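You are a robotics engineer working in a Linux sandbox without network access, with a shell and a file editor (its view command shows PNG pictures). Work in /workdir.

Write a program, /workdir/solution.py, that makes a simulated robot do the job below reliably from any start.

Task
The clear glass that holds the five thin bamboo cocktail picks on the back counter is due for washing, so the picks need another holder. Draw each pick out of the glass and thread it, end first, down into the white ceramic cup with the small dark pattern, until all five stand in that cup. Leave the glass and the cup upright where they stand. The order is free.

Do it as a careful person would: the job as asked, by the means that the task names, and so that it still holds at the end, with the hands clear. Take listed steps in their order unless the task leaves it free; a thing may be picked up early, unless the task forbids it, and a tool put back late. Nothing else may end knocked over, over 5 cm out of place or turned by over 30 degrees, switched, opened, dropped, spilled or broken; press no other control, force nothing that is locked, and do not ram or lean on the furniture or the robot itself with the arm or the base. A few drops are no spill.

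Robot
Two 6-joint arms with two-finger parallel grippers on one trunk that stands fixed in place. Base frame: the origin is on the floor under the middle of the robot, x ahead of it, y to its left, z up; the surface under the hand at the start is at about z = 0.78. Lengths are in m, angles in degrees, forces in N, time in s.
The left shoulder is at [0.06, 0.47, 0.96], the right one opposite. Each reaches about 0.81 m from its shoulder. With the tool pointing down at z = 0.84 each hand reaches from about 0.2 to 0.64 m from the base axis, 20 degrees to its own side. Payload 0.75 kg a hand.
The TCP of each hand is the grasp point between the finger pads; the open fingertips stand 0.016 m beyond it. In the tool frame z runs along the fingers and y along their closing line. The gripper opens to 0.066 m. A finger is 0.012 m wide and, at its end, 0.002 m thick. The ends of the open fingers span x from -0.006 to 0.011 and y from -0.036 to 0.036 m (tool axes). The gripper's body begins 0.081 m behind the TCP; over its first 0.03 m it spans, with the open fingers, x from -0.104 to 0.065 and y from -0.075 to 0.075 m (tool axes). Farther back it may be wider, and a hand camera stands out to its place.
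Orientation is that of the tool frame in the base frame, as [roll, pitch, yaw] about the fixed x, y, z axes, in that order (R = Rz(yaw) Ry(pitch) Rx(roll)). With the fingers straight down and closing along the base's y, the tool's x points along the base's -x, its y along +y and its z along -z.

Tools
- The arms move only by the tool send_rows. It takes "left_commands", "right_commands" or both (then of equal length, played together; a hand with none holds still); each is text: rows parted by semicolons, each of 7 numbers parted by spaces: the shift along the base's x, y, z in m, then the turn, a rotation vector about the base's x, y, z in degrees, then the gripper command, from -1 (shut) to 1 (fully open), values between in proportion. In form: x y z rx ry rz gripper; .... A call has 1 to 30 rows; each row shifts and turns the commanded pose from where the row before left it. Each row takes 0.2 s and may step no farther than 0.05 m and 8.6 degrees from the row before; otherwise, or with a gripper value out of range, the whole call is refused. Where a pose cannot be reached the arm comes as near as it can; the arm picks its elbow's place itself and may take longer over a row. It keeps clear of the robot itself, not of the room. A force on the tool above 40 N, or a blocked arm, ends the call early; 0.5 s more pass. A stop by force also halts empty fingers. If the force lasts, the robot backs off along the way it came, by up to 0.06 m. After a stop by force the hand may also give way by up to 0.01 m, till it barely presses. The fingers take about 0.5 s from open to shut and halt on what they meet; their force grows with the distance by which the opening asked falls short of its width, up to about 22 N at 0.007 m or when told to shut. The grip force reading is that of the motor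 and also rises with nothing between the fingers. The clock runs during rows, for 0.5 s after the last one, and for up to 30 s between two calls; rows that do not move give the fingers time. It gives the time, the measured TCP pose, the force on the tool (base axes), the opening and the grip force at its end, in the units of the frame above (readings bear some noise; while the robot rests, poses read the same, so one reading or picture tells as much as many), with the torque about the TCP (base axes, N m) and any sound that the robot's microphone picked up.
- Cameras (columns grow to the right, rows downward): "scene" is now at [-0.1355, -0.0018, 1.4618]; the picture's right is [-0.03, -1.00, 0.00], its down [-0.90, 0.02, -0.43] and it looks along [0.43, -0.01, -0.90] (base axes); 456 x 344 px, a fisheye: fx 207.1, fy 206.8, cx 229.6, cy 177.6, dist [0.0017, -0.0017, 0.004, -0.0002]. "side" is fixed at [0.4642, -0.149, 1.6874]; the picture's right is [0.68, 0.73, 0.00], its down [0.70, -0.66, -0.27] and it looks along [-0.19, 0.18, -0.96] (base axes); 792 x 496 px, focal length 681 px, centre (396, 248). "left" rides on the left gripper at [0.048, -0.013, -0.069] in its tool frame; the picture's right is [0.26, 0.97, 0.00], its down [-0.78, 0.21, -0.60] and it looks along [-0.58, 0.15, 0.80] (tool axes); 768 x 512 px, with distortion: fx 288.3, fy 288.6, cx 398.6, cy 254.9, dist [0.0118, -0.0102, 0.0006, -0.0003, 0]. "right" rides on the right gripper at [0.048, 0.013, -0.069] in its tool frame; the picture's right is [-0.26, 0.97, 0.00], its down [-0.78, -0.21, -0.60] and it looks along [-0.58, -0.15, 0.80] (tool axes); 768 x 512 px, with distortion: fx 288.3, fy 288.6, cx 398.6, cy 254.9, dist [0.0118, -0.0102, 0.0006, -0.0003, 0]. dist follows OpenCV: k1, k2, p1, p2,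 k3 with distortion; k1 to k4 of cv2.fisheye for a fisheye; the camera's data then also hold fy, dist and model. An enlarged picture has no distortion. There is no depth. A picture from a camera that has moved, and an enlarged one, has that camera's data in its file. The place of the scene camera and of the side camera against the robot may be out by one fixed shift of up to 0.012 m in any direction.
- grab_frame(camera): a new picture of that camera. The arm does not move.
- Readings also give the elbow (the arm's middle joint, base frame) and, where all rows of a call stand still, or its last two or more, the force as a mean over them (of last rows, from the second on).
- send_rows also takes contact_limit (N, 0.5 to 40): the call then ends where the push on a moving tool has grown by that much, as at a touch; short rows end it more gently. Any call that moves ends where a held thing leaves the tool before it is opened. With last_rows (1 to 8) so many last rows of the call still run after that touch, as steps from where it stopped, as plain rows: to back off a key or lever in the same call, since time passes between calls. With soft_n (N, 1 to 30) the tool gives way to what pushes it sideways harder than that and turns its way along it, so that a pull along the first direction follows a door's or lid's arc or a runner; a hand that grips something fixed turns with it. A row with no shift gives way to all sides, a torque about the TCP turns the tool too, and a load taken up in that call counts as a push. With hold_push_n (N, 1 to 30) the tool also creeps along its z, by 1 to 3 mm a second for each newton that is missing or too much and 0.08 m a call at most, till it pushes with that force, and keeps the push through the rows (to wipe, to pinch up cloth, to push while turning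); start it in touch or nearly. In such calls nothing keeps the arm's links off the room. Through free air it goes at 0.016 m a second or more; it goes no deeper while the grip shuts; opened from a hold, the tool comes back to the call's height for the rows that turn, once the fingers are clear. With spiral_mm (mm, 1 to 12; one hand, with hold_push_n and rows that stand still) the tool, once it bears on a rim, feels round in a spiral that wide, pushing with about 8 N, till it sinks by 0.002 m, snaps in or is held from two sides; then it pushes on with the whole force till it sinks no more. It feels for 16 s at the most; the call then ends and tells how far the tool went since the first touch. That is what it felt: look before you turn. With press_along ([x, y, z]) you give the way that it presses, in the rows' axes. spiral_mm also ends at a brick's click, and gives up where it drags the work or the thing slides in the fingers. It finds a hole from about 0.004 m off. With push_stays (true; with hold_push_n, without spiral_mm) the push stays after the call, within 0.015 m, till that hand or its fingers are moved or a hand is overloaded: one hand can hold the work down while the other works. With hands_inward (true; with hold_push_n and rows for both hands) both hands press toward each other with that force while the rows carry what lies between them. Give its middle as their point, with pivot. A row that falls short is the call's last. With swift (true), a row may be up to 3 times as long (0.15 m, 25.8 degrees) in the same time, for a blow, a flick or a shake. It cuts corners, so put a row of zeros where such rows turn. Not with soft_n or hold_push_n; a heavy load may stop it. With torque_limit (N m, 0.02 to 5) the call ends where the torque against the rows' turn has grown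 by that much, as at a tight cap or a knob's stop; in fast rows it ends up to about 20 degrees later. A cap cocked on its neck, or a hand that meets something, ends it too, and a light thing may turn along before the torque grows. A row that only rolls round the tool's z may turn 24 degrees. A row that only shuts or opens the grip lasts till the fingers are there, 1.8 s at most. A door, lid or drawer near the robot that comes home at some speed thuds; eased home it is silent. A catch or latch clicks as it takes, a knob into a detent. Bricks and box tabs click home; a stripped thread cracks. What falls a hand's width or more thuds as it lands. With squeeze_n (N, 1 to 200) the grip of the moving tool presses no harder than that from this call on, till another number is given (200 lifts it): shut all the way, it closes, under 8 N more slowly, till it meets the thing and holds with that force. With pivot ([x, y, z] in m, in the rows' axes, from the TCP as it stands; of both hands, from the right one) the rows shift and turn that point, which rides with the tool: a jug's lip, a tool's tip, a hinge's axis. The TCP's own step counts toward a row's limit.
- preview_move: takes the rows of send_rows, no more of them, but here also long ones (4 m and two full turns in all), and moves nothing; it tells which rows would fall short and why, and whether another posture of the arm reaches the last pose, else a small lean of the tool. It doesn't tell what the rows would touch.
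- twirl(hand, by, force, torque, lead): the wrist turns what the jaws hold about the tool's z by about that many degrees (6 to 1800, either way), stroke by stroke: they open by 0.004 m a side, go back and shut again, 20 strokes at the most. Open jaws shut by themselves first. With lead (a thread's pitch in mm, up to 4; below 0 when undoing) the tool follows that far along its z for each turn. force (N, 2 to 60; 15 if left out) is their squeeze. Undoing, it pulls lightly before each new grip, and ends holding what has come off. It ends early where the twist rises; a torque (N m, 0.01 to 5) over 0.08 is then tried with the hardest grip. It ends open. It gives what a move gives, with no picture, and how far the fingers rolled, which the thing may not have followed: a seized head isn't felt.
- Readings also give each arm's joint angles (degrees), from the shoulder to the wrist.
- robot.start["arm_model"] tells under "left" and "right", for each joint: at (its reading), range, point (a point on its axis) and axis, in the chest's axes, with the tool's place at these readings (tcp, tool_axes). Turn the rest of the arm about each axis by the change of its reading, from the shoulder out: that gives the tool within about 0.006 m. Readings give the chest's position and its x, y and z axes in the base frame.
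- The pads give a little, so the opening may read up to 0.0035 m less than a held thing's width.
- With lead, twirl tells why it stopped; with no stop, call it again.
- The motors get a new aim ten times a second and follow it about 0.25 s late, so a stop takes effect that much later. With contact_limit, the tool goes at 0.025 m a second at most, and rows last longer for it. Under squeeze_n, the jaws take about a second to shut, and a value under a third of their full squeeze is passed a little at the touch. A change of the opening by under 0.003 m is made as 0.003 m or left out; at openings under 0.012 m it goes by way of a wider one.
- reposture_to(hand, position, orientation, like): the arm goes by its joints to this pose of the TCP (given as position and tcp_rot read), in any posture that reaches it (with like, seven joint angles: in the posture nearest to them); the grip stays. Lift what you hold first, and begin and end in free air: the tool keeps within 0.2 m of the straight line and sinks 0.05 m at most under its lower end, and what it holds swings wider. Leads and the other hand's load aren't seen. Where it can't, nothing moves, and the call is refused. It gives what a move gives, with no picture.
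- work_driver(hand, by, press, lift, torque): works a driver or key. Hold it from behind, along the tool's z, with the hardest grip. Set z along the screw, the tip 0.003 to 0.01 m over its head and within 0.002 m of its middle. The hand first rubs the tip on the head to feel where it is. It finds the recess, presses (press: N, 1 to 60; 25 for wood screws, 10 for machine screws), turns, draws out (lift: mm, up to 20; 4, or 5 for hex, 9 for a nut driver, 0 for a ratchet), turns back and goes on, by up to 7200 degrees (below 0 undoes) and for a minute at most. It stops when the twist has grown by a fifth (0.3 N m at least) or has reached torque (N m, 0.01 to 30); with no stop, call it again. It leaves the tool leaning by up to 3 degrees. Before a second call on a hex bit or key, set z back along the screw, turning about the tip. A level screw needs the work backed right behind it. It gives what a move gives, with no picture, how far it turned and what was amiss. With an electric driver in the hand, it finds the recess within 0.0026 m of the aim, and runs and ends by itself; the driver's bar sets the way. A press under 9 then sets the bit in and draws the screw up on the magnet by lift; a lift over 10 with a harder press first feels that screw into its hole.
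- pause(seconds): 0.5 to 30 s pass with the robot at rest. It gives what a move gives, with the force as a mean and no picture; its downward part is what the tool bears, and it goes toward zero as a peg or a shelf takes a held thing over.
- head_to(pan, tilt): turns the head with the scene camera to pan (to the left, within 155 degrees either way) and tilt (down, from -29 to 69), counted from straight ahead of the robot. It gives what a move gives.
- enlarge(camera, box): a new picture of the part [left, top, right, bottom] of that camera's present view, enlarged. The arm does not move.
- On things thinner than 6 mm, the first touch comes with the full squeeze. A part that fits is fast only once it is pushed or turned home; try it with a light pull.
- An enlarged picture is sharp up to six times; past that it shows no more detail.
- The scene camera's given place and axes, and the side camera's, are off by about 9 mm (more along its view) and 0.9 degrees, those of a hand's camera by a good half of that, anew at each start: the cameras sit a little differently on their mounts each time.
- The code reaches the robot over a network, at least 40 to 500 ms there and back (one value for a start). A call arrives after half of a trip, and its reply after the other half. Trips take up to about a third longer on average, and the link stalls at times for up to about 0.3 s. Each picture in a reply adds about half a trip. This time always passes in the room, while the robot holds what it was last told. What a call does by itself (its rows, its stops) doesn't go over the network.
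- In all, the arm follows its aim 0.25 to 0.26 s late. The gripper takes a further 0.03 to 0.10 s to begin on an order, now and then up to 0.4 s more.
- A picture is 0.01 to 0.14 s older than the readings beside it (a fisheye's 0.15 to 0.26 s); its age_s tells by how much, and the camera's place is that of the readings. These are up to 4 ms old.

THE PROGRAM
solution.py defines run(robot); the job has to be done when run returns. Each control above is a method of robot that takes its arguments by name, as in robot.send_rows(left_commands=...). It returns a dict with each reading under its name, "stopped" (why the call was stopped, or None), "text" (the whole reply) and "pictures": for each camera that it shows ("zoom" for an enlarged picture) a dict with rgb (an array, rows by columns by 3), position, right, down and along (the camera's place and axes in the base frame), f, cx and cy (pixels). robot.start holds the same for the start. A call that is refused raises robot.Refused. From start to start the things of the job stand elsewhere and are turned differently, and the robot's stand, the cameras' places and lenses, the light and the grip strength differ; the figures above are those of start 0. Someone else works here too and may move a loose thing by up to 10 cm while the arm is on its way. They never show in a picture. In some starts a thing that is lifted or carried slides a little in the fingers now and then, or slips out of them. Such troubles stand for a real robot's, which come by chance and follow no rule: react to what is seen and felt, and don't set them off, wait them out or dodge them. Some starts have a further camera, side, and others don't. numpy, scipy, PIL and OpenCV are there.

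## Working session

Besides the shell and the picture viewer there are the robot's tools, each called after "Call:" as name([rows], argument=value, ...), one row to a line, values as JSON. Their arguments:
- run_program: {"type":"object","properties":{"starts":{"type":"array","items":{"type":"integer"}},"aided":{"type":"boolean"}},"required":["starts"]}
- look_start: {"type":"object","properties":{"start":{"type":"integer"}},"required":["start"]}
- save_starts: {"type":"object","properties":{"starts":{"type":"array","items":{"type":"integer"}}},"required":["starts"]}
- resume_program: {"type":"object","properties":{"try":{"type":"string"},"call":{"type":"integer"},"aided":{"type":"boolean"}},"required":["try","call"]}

Start 0 reads:
time: 0.0
left_position: [0.2882, 0.037, 1.0693]
left_tcp_rot: [179.2, -0.4, -180.0]
left_wrist_force: [0.0, -0.5, -0.1]
left_torque: [-0.02, 0.02, 0.02]
left_width: 0.0659
left_finger_force: 0.1
left_joint angles: [62.2, 30.5, 0.0, 43.9, 0.0, 106.5, 62.2]
left_elbow: [0.155, 0.2901, 1.188]
right_position: [0.3423, -0.2399, 1.0718]
right_tcp_rot: [-179.7, -0.5, -179.9]
right_wrist_force: [0.1, 0.0, 0.3]
right_torque: [0.01, 0.01, -0.03]
right_width: 0.0659
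right_finger_force: 0.1
right_joint angles: [39.1, 1.3, 0.0, 86.2, 0.1, 93.1, 39.0]
right_elbow: [0.1121, -0.4279, 1.2591]
chest position: [0.0, 0.0001, 0.9601]
chest axes: [[1.0, 0.0, 0.0], [0.0, 1.0, 0.0], [0.0, 0.0, 1.0]]
head pan, tilt: [-1.4, 64.8]
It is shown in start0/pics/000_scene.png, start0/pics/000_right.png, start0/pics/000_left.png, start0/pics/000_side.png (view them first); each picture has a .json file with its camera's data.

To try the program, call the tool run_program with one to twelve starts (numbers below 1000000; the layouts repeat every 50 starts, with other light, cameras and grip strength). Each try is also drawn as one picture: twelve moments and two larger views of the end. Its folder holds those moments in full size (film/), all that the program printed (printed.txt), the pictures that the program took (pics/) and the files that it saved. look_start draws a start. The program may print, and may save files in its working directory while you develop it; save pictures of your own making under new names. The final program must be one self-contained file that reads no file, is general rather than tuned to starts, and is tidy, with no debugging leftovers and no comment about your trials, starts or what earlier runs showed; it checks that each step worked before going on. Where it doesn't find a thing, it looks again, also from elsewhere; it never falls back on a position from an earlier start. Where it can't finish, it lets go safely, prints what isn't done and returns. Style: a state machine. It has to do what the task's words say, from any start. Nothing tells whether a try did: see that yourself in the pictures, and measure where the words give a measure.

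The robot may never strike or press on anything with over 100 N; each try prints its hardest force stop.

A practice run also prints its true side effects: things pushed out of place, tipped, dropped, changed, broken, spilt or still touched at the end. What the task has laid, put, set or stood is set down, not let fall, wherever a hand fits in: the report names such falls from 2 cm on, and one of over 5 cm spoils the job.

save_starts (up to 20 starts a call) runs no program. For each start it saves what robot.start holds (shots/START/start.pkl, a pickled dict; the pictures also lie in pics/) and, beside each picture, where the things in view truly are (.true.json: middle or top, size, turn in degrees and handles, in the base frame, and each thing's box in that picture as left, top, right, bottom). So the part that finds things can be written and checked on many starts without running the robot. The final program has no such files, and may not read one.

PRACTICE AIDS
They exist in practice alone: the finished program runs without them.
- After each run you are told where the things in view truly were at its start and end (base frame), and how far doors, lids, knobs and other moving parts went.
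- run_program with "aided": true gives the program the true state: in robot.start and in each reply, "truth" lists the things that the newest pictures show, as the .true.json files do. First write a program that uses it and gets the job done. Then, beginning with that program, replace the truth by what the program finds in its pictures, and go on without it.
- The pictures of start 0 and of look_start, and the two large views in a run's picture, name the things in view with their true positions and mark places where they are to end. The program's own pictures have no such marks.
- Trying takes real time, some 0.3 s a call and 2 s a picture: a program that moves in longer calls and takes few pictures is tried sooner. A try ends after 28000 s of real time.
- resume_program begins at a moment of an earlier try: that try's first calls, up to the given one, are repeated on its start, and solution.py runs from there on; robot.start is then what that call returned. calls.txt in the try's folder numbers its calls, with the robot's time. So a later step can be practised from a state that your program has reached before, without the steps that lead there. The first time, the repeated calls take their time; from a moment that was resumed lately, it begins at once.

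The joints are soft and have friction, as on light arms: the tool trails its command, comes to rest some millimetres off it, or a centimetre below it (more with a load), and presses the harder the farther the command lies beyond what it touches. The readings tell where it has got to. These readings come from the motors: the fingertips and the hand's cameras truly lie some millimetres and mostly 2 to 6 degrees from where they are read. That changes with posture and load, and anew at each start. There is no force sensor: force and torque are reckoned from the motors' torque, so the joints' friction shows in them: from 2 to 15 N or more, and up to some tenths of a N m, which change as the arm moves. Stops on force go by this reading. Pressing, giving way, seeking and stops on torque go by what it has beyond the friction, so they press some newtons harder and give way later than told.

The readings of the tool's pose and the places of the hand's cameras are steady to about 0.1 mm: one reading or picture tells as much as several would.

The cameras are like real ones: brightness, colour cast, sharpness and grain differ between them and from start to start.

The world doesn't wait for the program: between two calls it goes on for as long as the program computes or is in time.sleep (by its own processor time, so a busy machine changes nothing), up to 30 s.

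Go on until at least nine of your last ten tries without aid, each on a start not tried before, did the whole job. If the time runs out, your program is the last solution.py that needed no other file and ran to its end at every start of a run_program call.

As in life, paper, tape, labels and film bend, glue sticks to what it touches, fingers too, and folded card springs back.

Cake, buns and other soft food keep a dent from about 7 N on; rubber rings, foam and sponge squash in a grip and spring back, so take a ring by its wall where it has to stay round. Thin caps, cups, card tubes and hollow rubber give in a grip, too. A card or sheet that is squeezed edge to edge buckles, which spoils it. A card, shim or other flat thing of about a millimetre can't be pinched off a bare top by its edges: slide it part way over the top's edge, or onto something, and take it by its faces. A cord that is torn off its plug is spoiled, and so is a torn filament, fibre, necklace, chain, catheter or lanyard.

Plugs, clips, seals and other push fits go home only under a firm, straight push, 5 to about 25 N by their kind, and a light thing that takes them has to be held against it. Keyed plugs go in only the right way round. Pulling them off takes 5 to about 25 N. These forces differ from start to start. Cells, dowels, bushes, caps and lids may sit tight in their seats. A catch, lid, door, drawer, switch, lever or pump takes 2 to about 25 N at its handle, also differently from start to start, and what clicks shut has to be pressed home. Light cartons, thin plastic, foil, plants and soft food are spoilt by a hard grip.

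```bash
cd /workdir; ls -laR . | head -50; nproc; free -g; python3 -c "import cv2, numpy, scipy; print(cv2.__version__, numpy.__version__, scipy.__version__)"; python3 --version
```

```text
.:
total 16
drwxr-xr-x  4 agent agent 4096 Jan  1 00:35 .
drwxr-xr-x 22 root  root  4096 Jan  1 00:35 ..
drwxr-xr-x  2 agent agent 4096 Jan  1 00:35 pics
drwxr-xr-x  3 agent agent 4096 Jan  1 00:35 start0

./pics:
total 8
drwxr-xr-x 2 agent agent 4096 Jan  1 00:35 .
drwxr-xr-x 4 agent agent 4096 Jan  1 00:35 ..

./start0:
total 12
drwxr-xr-x 3 agent agent 4096 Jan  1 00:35 .
drwxr-xr-x 4 agent agent 4096 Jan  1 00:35 ..
drwxr-xr-x 2 agent agent 4096 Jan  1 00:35 pics

./start0/pics:
total 1960
drwxr-xr-x 2 agent agent   4096 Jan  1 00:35 .
drwxr-xr-x 3 agent agent   4096 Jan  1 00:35 ..
-rw-r--r-- 1 agent agent    277 Jan  1  1970 000_left.json
-rw-r--r-- 1 agent agent 554526 Jan  1  1970 000_left.png
-rw-r--r-- 1 agent agent    279 Jan  1  1970 000_right.json
-rw-r--r-- 1 agent agent 596792 Jan  1  1970 000_right.png
-rw-r--r-- 1 agent agent    276 Jan  1  1970 000_scene.json
-rw-r--r-- 1 agent agent 241350 Jan  1  1970 000_scene.png
-rw-r--r-- 1 agent agent    197 Jan  1  1970 000_side.json
-rw-r--r-- 1 agent agent 585534 Jan  1  1970 000_side.png
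2
               total        used        free      shared  buff/cache   available
Mem:               3           0           3           0           0           3
Swap:              0           0           0
4.12.0 2.3.5 1.16.1
Python 3.13.15
```

View /workdir/start0/pics/000_scene.png

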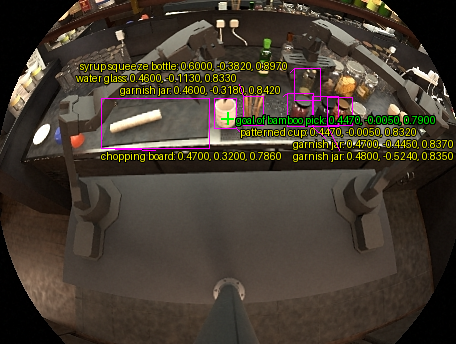

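View /workdir/start0/pics/000_right.png

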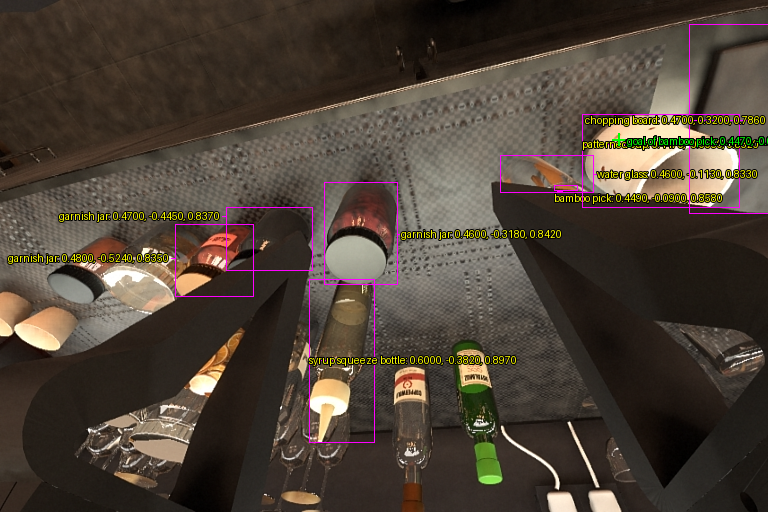

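View /workdir/start0/pics/000_left.png

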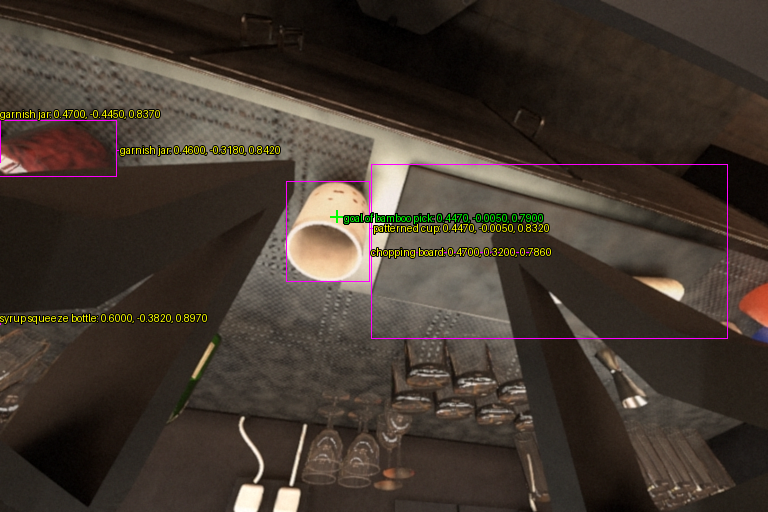

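View /workdir/start0/pics/000_side.png

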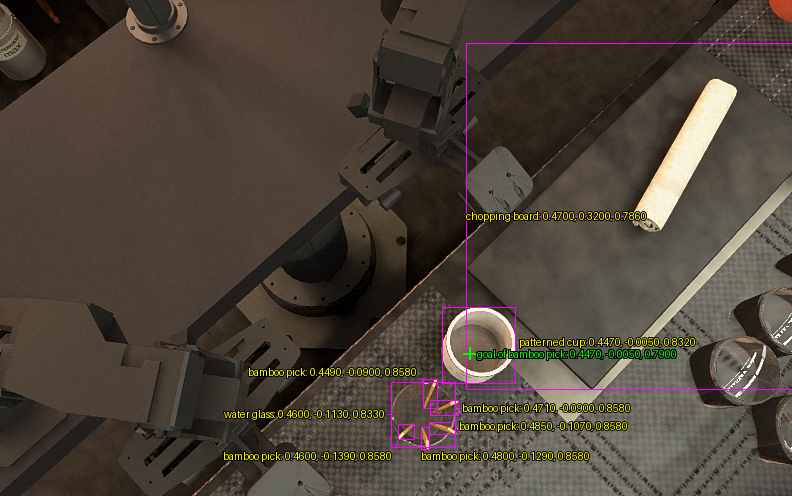

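Call:
save_starts(starts=[0,1,2,3,4,5,6,7,8,9,10,11,12,13,14,15,16,17,18,19])

```text
shots/0: start.pkl, pics/000_scene.true.json, pics/000_right.true.json, pics/000_left.true.json, pics/000_side.true.json
shots/1: start.pkl, pics/000_scene.true.json, pics/000_right.true.json, pics/000_left.true.json, pics/000_side.true.json
shots/2: start.pkl, pics/000_scene.true.json, pics/000_right.true.json, pics/000_left.true.json, pics/000_side.true.json
shots/3: start.pkl, pics/000_scene.true.json, pics/000_right.true.json, pics/000_left.true.json, pics/000_side.true.json
shots/4: start.pkl, pics/000_scene.true.json, pics/000_right.true.json, pics/000_left.true.json, pics/000_side.true.json
shots/5: start.pkl, pics/000_scene.true.json, pics/000_right.true.json, pics/000_left.true.json, pics/000_side.true.json
shots/6: start.pkl, pics/000_scene.true.json, pics/000_right.true.json, pics/000_left.true.json, pics/000_side.true.json
shots/7: start.pkl, pics/000_scene.true.json, pics/000_right.true.json, pics/000_left.true.json, pics/000_side.true.json
shots/8: start.pkl, pics/000_scene.true.json, pics/000_right.true.json, pics/000_left.true.json, pics/000_side.true.json
shots/9: start.pkl, pics/000_scene.true.json, pics/000_right.true.json, pics/000_left.true.json, pics/000_side.true.json
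shots/10: start.pkl, pics/000_scene.true.json, pics/000_right.true.json, pics/000_left.true.json, pics/000_side.true.json
shots/11: start.pkl, pics/000_scene.true.json, pics/000_right.true.json, pics/000_left.true.json, pics/000_side.true.json
shots/12: start.pkl, pics/000_scene.true.json, pics/000_right.true.json, pics/000_left.true.json, pics/000_side.true.json
shots/13: start.pkl, pics/000_scene.true.json, pics/000_right.true.json, pics/000_left.true.json, pics/000_side.true.json
shots/14: start.pkl, pics/000_scene.true.json, pics/000_right.true.json, pics/000_left.true.json, pics/000_side.true.json
shots/15: start.pkl, pics/000_scene.true.json, pics/000_right.true.json, pics/000_left.true.json, pics/000_side.true.json
shots/16: start.pkl, pics/000_scene.true.json, pics/000_right.true.json, pics/000_left.true.json, pics/000_side.true.json
shots/17: start.pkl, pics/000_scene.true.json, pics/000_right.true.json, pics/000_left.true.json, pics/000_side.true.json
shots/18: start.pkl, pics/000_scene.true.json, pics/000_right.true.json, pics/000_left.true.json, pics/000_side.true.json
shots/19: start.pkl, pics/000_scene.true.json, pics/000_right.true.json, pics/000_left.true.json, pics/000_side.true.json
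```

```bash
cd /workdir; cat start0/pics/*.json
```

```text
{"position": [0.2415, 0.0234, 1.1388], "right": [-0.2556, 0.9666, 0.0154], "down": [0.7803, 0.1969, 0.5935], "along": [0.5708, 0.1637, -0.8046], "f": 288.3, "cx": 398.6, "cy": 254.9, "fy": 288.6, "dist": [0.0118, -0.0102, 0.0006, -0.0003, 0], "model": "radial", "age_s": 0.107}{"position": [0.2941, -0.228, 1.1423], "right": [0.2545, 0.9671, -0.0067], "down": [0.7817, -0.2017, 0.5901], "along": [0.5693, -0.1555, -0.8073], "f": 288.3, "cx": 398.6, "cy": 254.9, "fy": 288.6, "dist": [0.0118, -0.0102, 0.0006, -0.0003, 0], "model": "radial", "age_s": 0.111}{"position": [-0.1355, -0.0018, 1.4618], "right": [-0.0251, -0.9997, 0.0], "down": [-0.9045, 0.0227, -0.4259], "along": [0.4257, -0.0107, -0.9048], "f": 207.1, "cx": 229.6, "cy": 177.6, "fy": 206.8, "dist": [0.0017, -0.0017, 0.004, -0.0002], "model": "fisheye", "age_s": 0.18}{"position": [0.4642, -0.149, 1.6874], "right": [0.6821, 0.7313, 0.0], "down": [0.7049, -0.6575, -0.2663], "along": [-0.1947, 0.1816, -0.9639], "f": 681.4, "cx": 396.0, "cy": 248.0, "age_s": 0.104}
```

```bash
cd /workdir; ls shots/0 shots/0/pics; cat shots/0/pics/000_side.true.json; python3 -c "
import pickle
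s=pickle.load(open('shots/0/start.pkl','rb'))
for k,v in s.items():
    if k=='pictures':
        for c,p in v.items(): print(c,{a:(b if a!='rgb' else b.shape) for a,b in p.items()})
    else: print(k,repr(v))
"
```

```text
shots/0:
pics
start.pkl

shots/0/pics:
000_left.json
000_left.png
000_left.true.json
000_right.json
000_right.png
000_right.true.json
000_scene.json
000_scene.png
000_scene.true.json
000_side.json
000_side.png
000_side.true.json
{"time_s": 0.0, "things": [{"name": "bamboo pick", "centre": [0.449, -0.09, 0.858], "size": [0.007, 0.003, 0.14], "yaw": 116.0, "tilt": 7, "foot_top_z": [0.788, 0.928], "box": [423, 379, 437, 408]}, {"name": "patterned cup", "centre": [0.447, -0.005, 0.832], "size": [0.082, 0.082, 0.105], "yaw": 76.0, "tilt": 0, "foot_top_z": [0.78, 0.885], "box": [442, 307, 515, 383]}, {"name": "bamboo pick", "centre": [0.471, -0.09, 0.858], "size": [0.007, 0.003, 0.14], "yaw": 65.0, "tilt": 7, "foot_top_z": [0.788, 0.928], "box": [430, 400, 458, 415]}, {"name": "bamboo pick", "centre": [0.485, -0.107, 0.858], "size": [0.007, 0.003, 0.14], "yaw": 13.0, "tilt": 7, "foot_top_z": [0.788, 0.928], "box": [429, 422, 455, 434]}, {"name": "bamboo pick", "centre": [0.48, -0.129, 0.858], "size": [0.007, 0.003, 0.14], "yaw": -38.0, "tilt": 7, "foot_top_z": [0.788, 0.928], "box": [421, 427, 429, 449]}, {"name": "bamboo pick", "centre": [0.46, -0.139, 0.858], "size": [0.007, 0.003, 0.14], "yaw": -90.0, "tilt": 8, "foot_top_z": [0.788, 0.928], "box": [398, 424, 414, 439]}, {"name": "garnish jar", "centre": [0.46, -0.318, 0.842], "size": [0.076, 0.076, 0.125], "yaw": 60.0, "tilt": 0, "foot_top_z": [0.78, 0.905]}, {"name": "water glass", "centre": [0.46, -0.113, 0.833], "size": [0.074, 0.07, 0.105], "yaw": -90.0, "tilt": 0, "foot_top_z": [0.78, 0.885], "box":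 [391, 382, 455, 447]}, {"name": "garnish jar", "centre": [0.47, -0.445, 0.837], "size": [0.072, 0.072, 0.115], "yaw": 80.0, "tilt": 0, "foot_top_z": [0.78, 0.895]}, {"name": "syrup squeeze bottle", "centre": [0.6, -0.382, 0.897], "size": [0.06, 0.06, 0.235], "yaw": -90.0, "tilt": 0, "foot_top_z": [0.78, 1.015]}, {"name": "garnish jar", "centre": [0.48, -0.524, 0.835], "size": [0.072, 0.072, 0.11], "yaw": -90.0, "tilt": 0, "foot_top_z": [0.78, 0.89]}, {"name": "chopping board", "centre": [0.47, 0.32, 0.786], "size": [0.5, 0.23, 0.012], "yaw": -89.0, "tilt": 0, "foot_top_z": [0.78, 0.792], "box": [466, 43, 792, 389]}]}stopped None
text 'time: 0.0\nleft_position: [0.2882, 0.037, 1.0693]\nleft_tcp_rot: [179.2, -0.4, -180.0]\nleft_wrist_force: [0.0, -0.5, -0.1]\nleft_torque: [-0.02, 0.02, 0.02]\nleft_width: 0.0659\nleft_finger_force: 0.1\nleft_joint angles: [62.2, 30.5, 0.0, 43.9, 0.0, 106.5, 62.2]\nleft_elbow: [0.155, 0.2901, 1.188]\nright_position: [0.3423, -0.2399, 1.0718]\nright_tcp_rot: [-179.7, -0.5, -179.9]\nright_wrist_force: [0.1, 0.0, 0.3]\nright_torque: [0.01, 0.01, -0.03]\nright_width: 0.0659\nright_finger_force: 0.1\nright_joint angles: [39.1, 1.3, 0.0, 86.2, 0.1, 93.1, 39.0]\nright_elbow: [0.1121, -0.4279, 1.2591]\nchest position: [0.0, 0.0001, 0.9601]\nchest axes: [[1.0, 0.0, 0.0], [0.0, 1.0, 0.0], [0.0, 0.0, 1.0]]\nhead pan, tilt: [-1.4, 64.8]'
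time 0.0
left_position [0.2882, 0.037, 1.0693]
left_tcp_rot [179.2, -0.4, -180.0]
left_wrist_force [0.0, -0.5, -0.1]
left_torque [-0.02, 0.02, 0.02]
left_width 0.0659
left_finger_force 0.1
left_joint angles [62.2, 30.5, 0.0, 43.9, 0.0, 106.5, 62.2]
left_elbow [0.155, 0.2901, 1.188]
right_position [0.3423, -0.2399, 1.0718]
right_tcp_rot [-179.7, -0.5, -179.9]
right_wrist_force [0.1, 0.0, 0.3]
right_torque [0.01, 0.01, -0.03]
right_width 0.0659
right_finger_force 0.1
right_joint angles [39.1, 1.3, 0.0, 86.2, 0.1, 93.1, 39.0]
right_elbow [0.1121, -0.4279, 1.2591]
chest position [0.0, 0.0001, 0.9601]
chest axes [[1.0, 0.0, 0.0], [0.0, 1.0, 0.0], [0.0, 0.0, 1.0]]
head pan, tilt [-1.4, 64.8]
scene {'position': array([-0.1355, -0.0018,  1.4618]), 'right': array([-0.0251, -0.9997,  0.    ]), 'down': array([-0.9045,  0.0227, -0.4259]), 'along': array([ 0.4257, -0.0107, -0.9048]), 'f': 207.1, 'cx': 229.6, 'cy': 177.6, 'fy': 206.8, 'dist': array([ 0.0017, -0.0017,  0.004 , -0.0002]), 'model': 'fisheye', 'age_s': 0.18, 'rgb': (344, 456, 3)}
right {'position': array([ 0.2941, -0.228 ,  1.1423]), 'right': array([ 0.2545,  0.9671, -0.0067]), 'down': array([ 0.7817, -0.2017,  0.5901]), 'along': array([ 0.5693, -0.1555, -0.8073]), 'f': 288.3, 'cx': 398.6, 'cy': 254.9, 'fy': 288.6, 'dist': array([ 0.0118, -0.0102,  0.0006, -0.0003,  0.    ]), 'model': 'radial', 'age_s': 0.111, 'rgb': (512, 768, 3)}
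left {'position': array([0.2415, 0.0234, 1.1388]), 'right': array([-0.2556,  0.9666,  0.0154]), 'down': array([0.7803, 0.1969, 0.5935]), 'along': array([ 0.5708,  0.1637, -0.8046]), 'f': 288.3, 'cx': 398.6, 'cy': 254.9, 'fy': 288.6, 'dist': array([ 0.0118, -0.0102,  0.0006, -0.0003,  0.    ]), 'model': 'radial', 'age_s': 0.107, 'rgb': (512, 768, 3)}
side {'position': array([ 0.4642, -0.149 ,  1.6874]), 'right': array([0.6821, 0.7313, 0.    ]), 'down': array([ 0.7049, -0.6575, -0.2663]), 'along': array([-0.1947,  0.1816, -0.9639]), 'f': 681.4, 'cx': 396.0, 'cy': 248.0, 'age_s': 0.104, 'rgb': (496, 792, 3)}
arm_model {'left': {'at': [62.2, 30.51, 0.0, 43.86, 0.03, 106.53, 62.15], 'range': [[-175.0, 175.0], [-104.0, 70.0], [0.0, 0.0], [2.0, 178.0], [-175.0, 175.0], [-105.0, 126.0], [-175.0, 175.0]], 'point': [[0.06, 0.47, -0.0481], [0.06, 0.47, 0.0], [0.06, 0.47, 0.0], [0.155, 0.2899, 0.2282], [0.2448, 0.1195, 0.2821], [0.2897, 0.0343, 0.3091], [0.2889, 0.0357, 0.2043]], 'axis': [[0.0, 0.0, -1.0], [0.8846, 0.4663, 0.0], [0.0, 0.0, 0.0], [0.8846, 0.4663, 0.0], [-0.4491, 0.8519, -0.2695], [0.8847, 0.4662, -0.0005], [0.0077, -0.0136, 0.9999]], 'slides': [False, False, False, False, False, False, False], 'tcp': [0.2882, 0.037, 0.1093], 'tool_axes': [[-1.0, 0.0002, 0.0069], [0.0003, 0.9999, 0.0136], [-0.0069, 0.0136, -0.9999]]}, 'right': {'at': [39.1, 1.34, 0.0, 86.19, 0.14, 93.07, 38.97], 'range': [[-175.0, 175.0], [-104.0, 70.0], [0.0, 0.0], [2.0, 178.0], [-175.0, 175.0], [-105.0, 126.0], [-175.0, 175.0]], 'point': [[0.06, -0.47, -0.048], [0.06, -0.47, 0.0], [0.06, -0.47, 0.0], [0.1116, -0.428, 0.2985], [0.2667, -0.302, 0.3072], [0.3442, -0.239, 0.3115], [0.3432, -0.2395, 0.2068]], 'axis': [[0.0, 0.0, 1.0], [-0.6307, 0.7761, 0.0], [0.0, 0.0, 0.0], [-0.6307, 0.7761, 0.0], [0.7753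, 0.6301, 0.0432], [-0.6307, 0.776, 0.0025], [-0.0096, -0.0046, -0.9999]], 'slides': [False, False, False, False, False, False, False], 'tcp': [0.3424, -0.2399, 0.1118], 'tool_axes': [[-1.0, -0.0016, 0.0088], [-0.0016, 1.0, -0.0046], [-0.0088, -0.0046, -1.0]]}}
```

Call:
save_starts(starts=[20,21,22,23,24,25,26,27,28,29])

```text
shots/20: start.pkl, pics/000_scene.true.json, pics/000_right.true.json, pics/000_left.true.json, pics/000_side.true.json
shots/21: start.pkl, pics/000_scene.true.json, pics/000_right.true.json, pics/000_left.true.json, pics/000_side.true.json
shots/22: start.pkl, pics/000_scene.true.json, pics/000_right.true.json, pics/000_left.true.json, pics/000_side.true.json
shots/23: start.pkl, pics/000_scene.true.json, pics/000_right.true.json, pics/000_left.true.json, pics/000_side.true.json
shots/24: start.pkl, pics/000_scene.true.json, pics/000_right.true.json, pics/000_left.true.json, pics/000_side.true.json
shots/25: start.pkl, pics/000_scene.true.json, pics/000_right.true.json, pics/000_left.true.json, pics/000_side.true.json
shots/26: start.pkl, pics/000_scene.true.json, pics/000_right.true.json, pics/000_left.true.json, pics/000_side.true.json
shots/27: start.pkl, pics/000_scene.true.json, pics/000_right.true.json, pics/000_left.true.json, pics/000_side.true.json
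shots/28: start.pkl, pics/000_scene.true.json, pics/000_right.true.json, pics/000_left.true.json, pics/000_side.true.json
shots/29: start.pkl, pics/000_scene.true.json, pics/000_right.true.json, pics/000_left.true.json, pics/000_side.true.json
```

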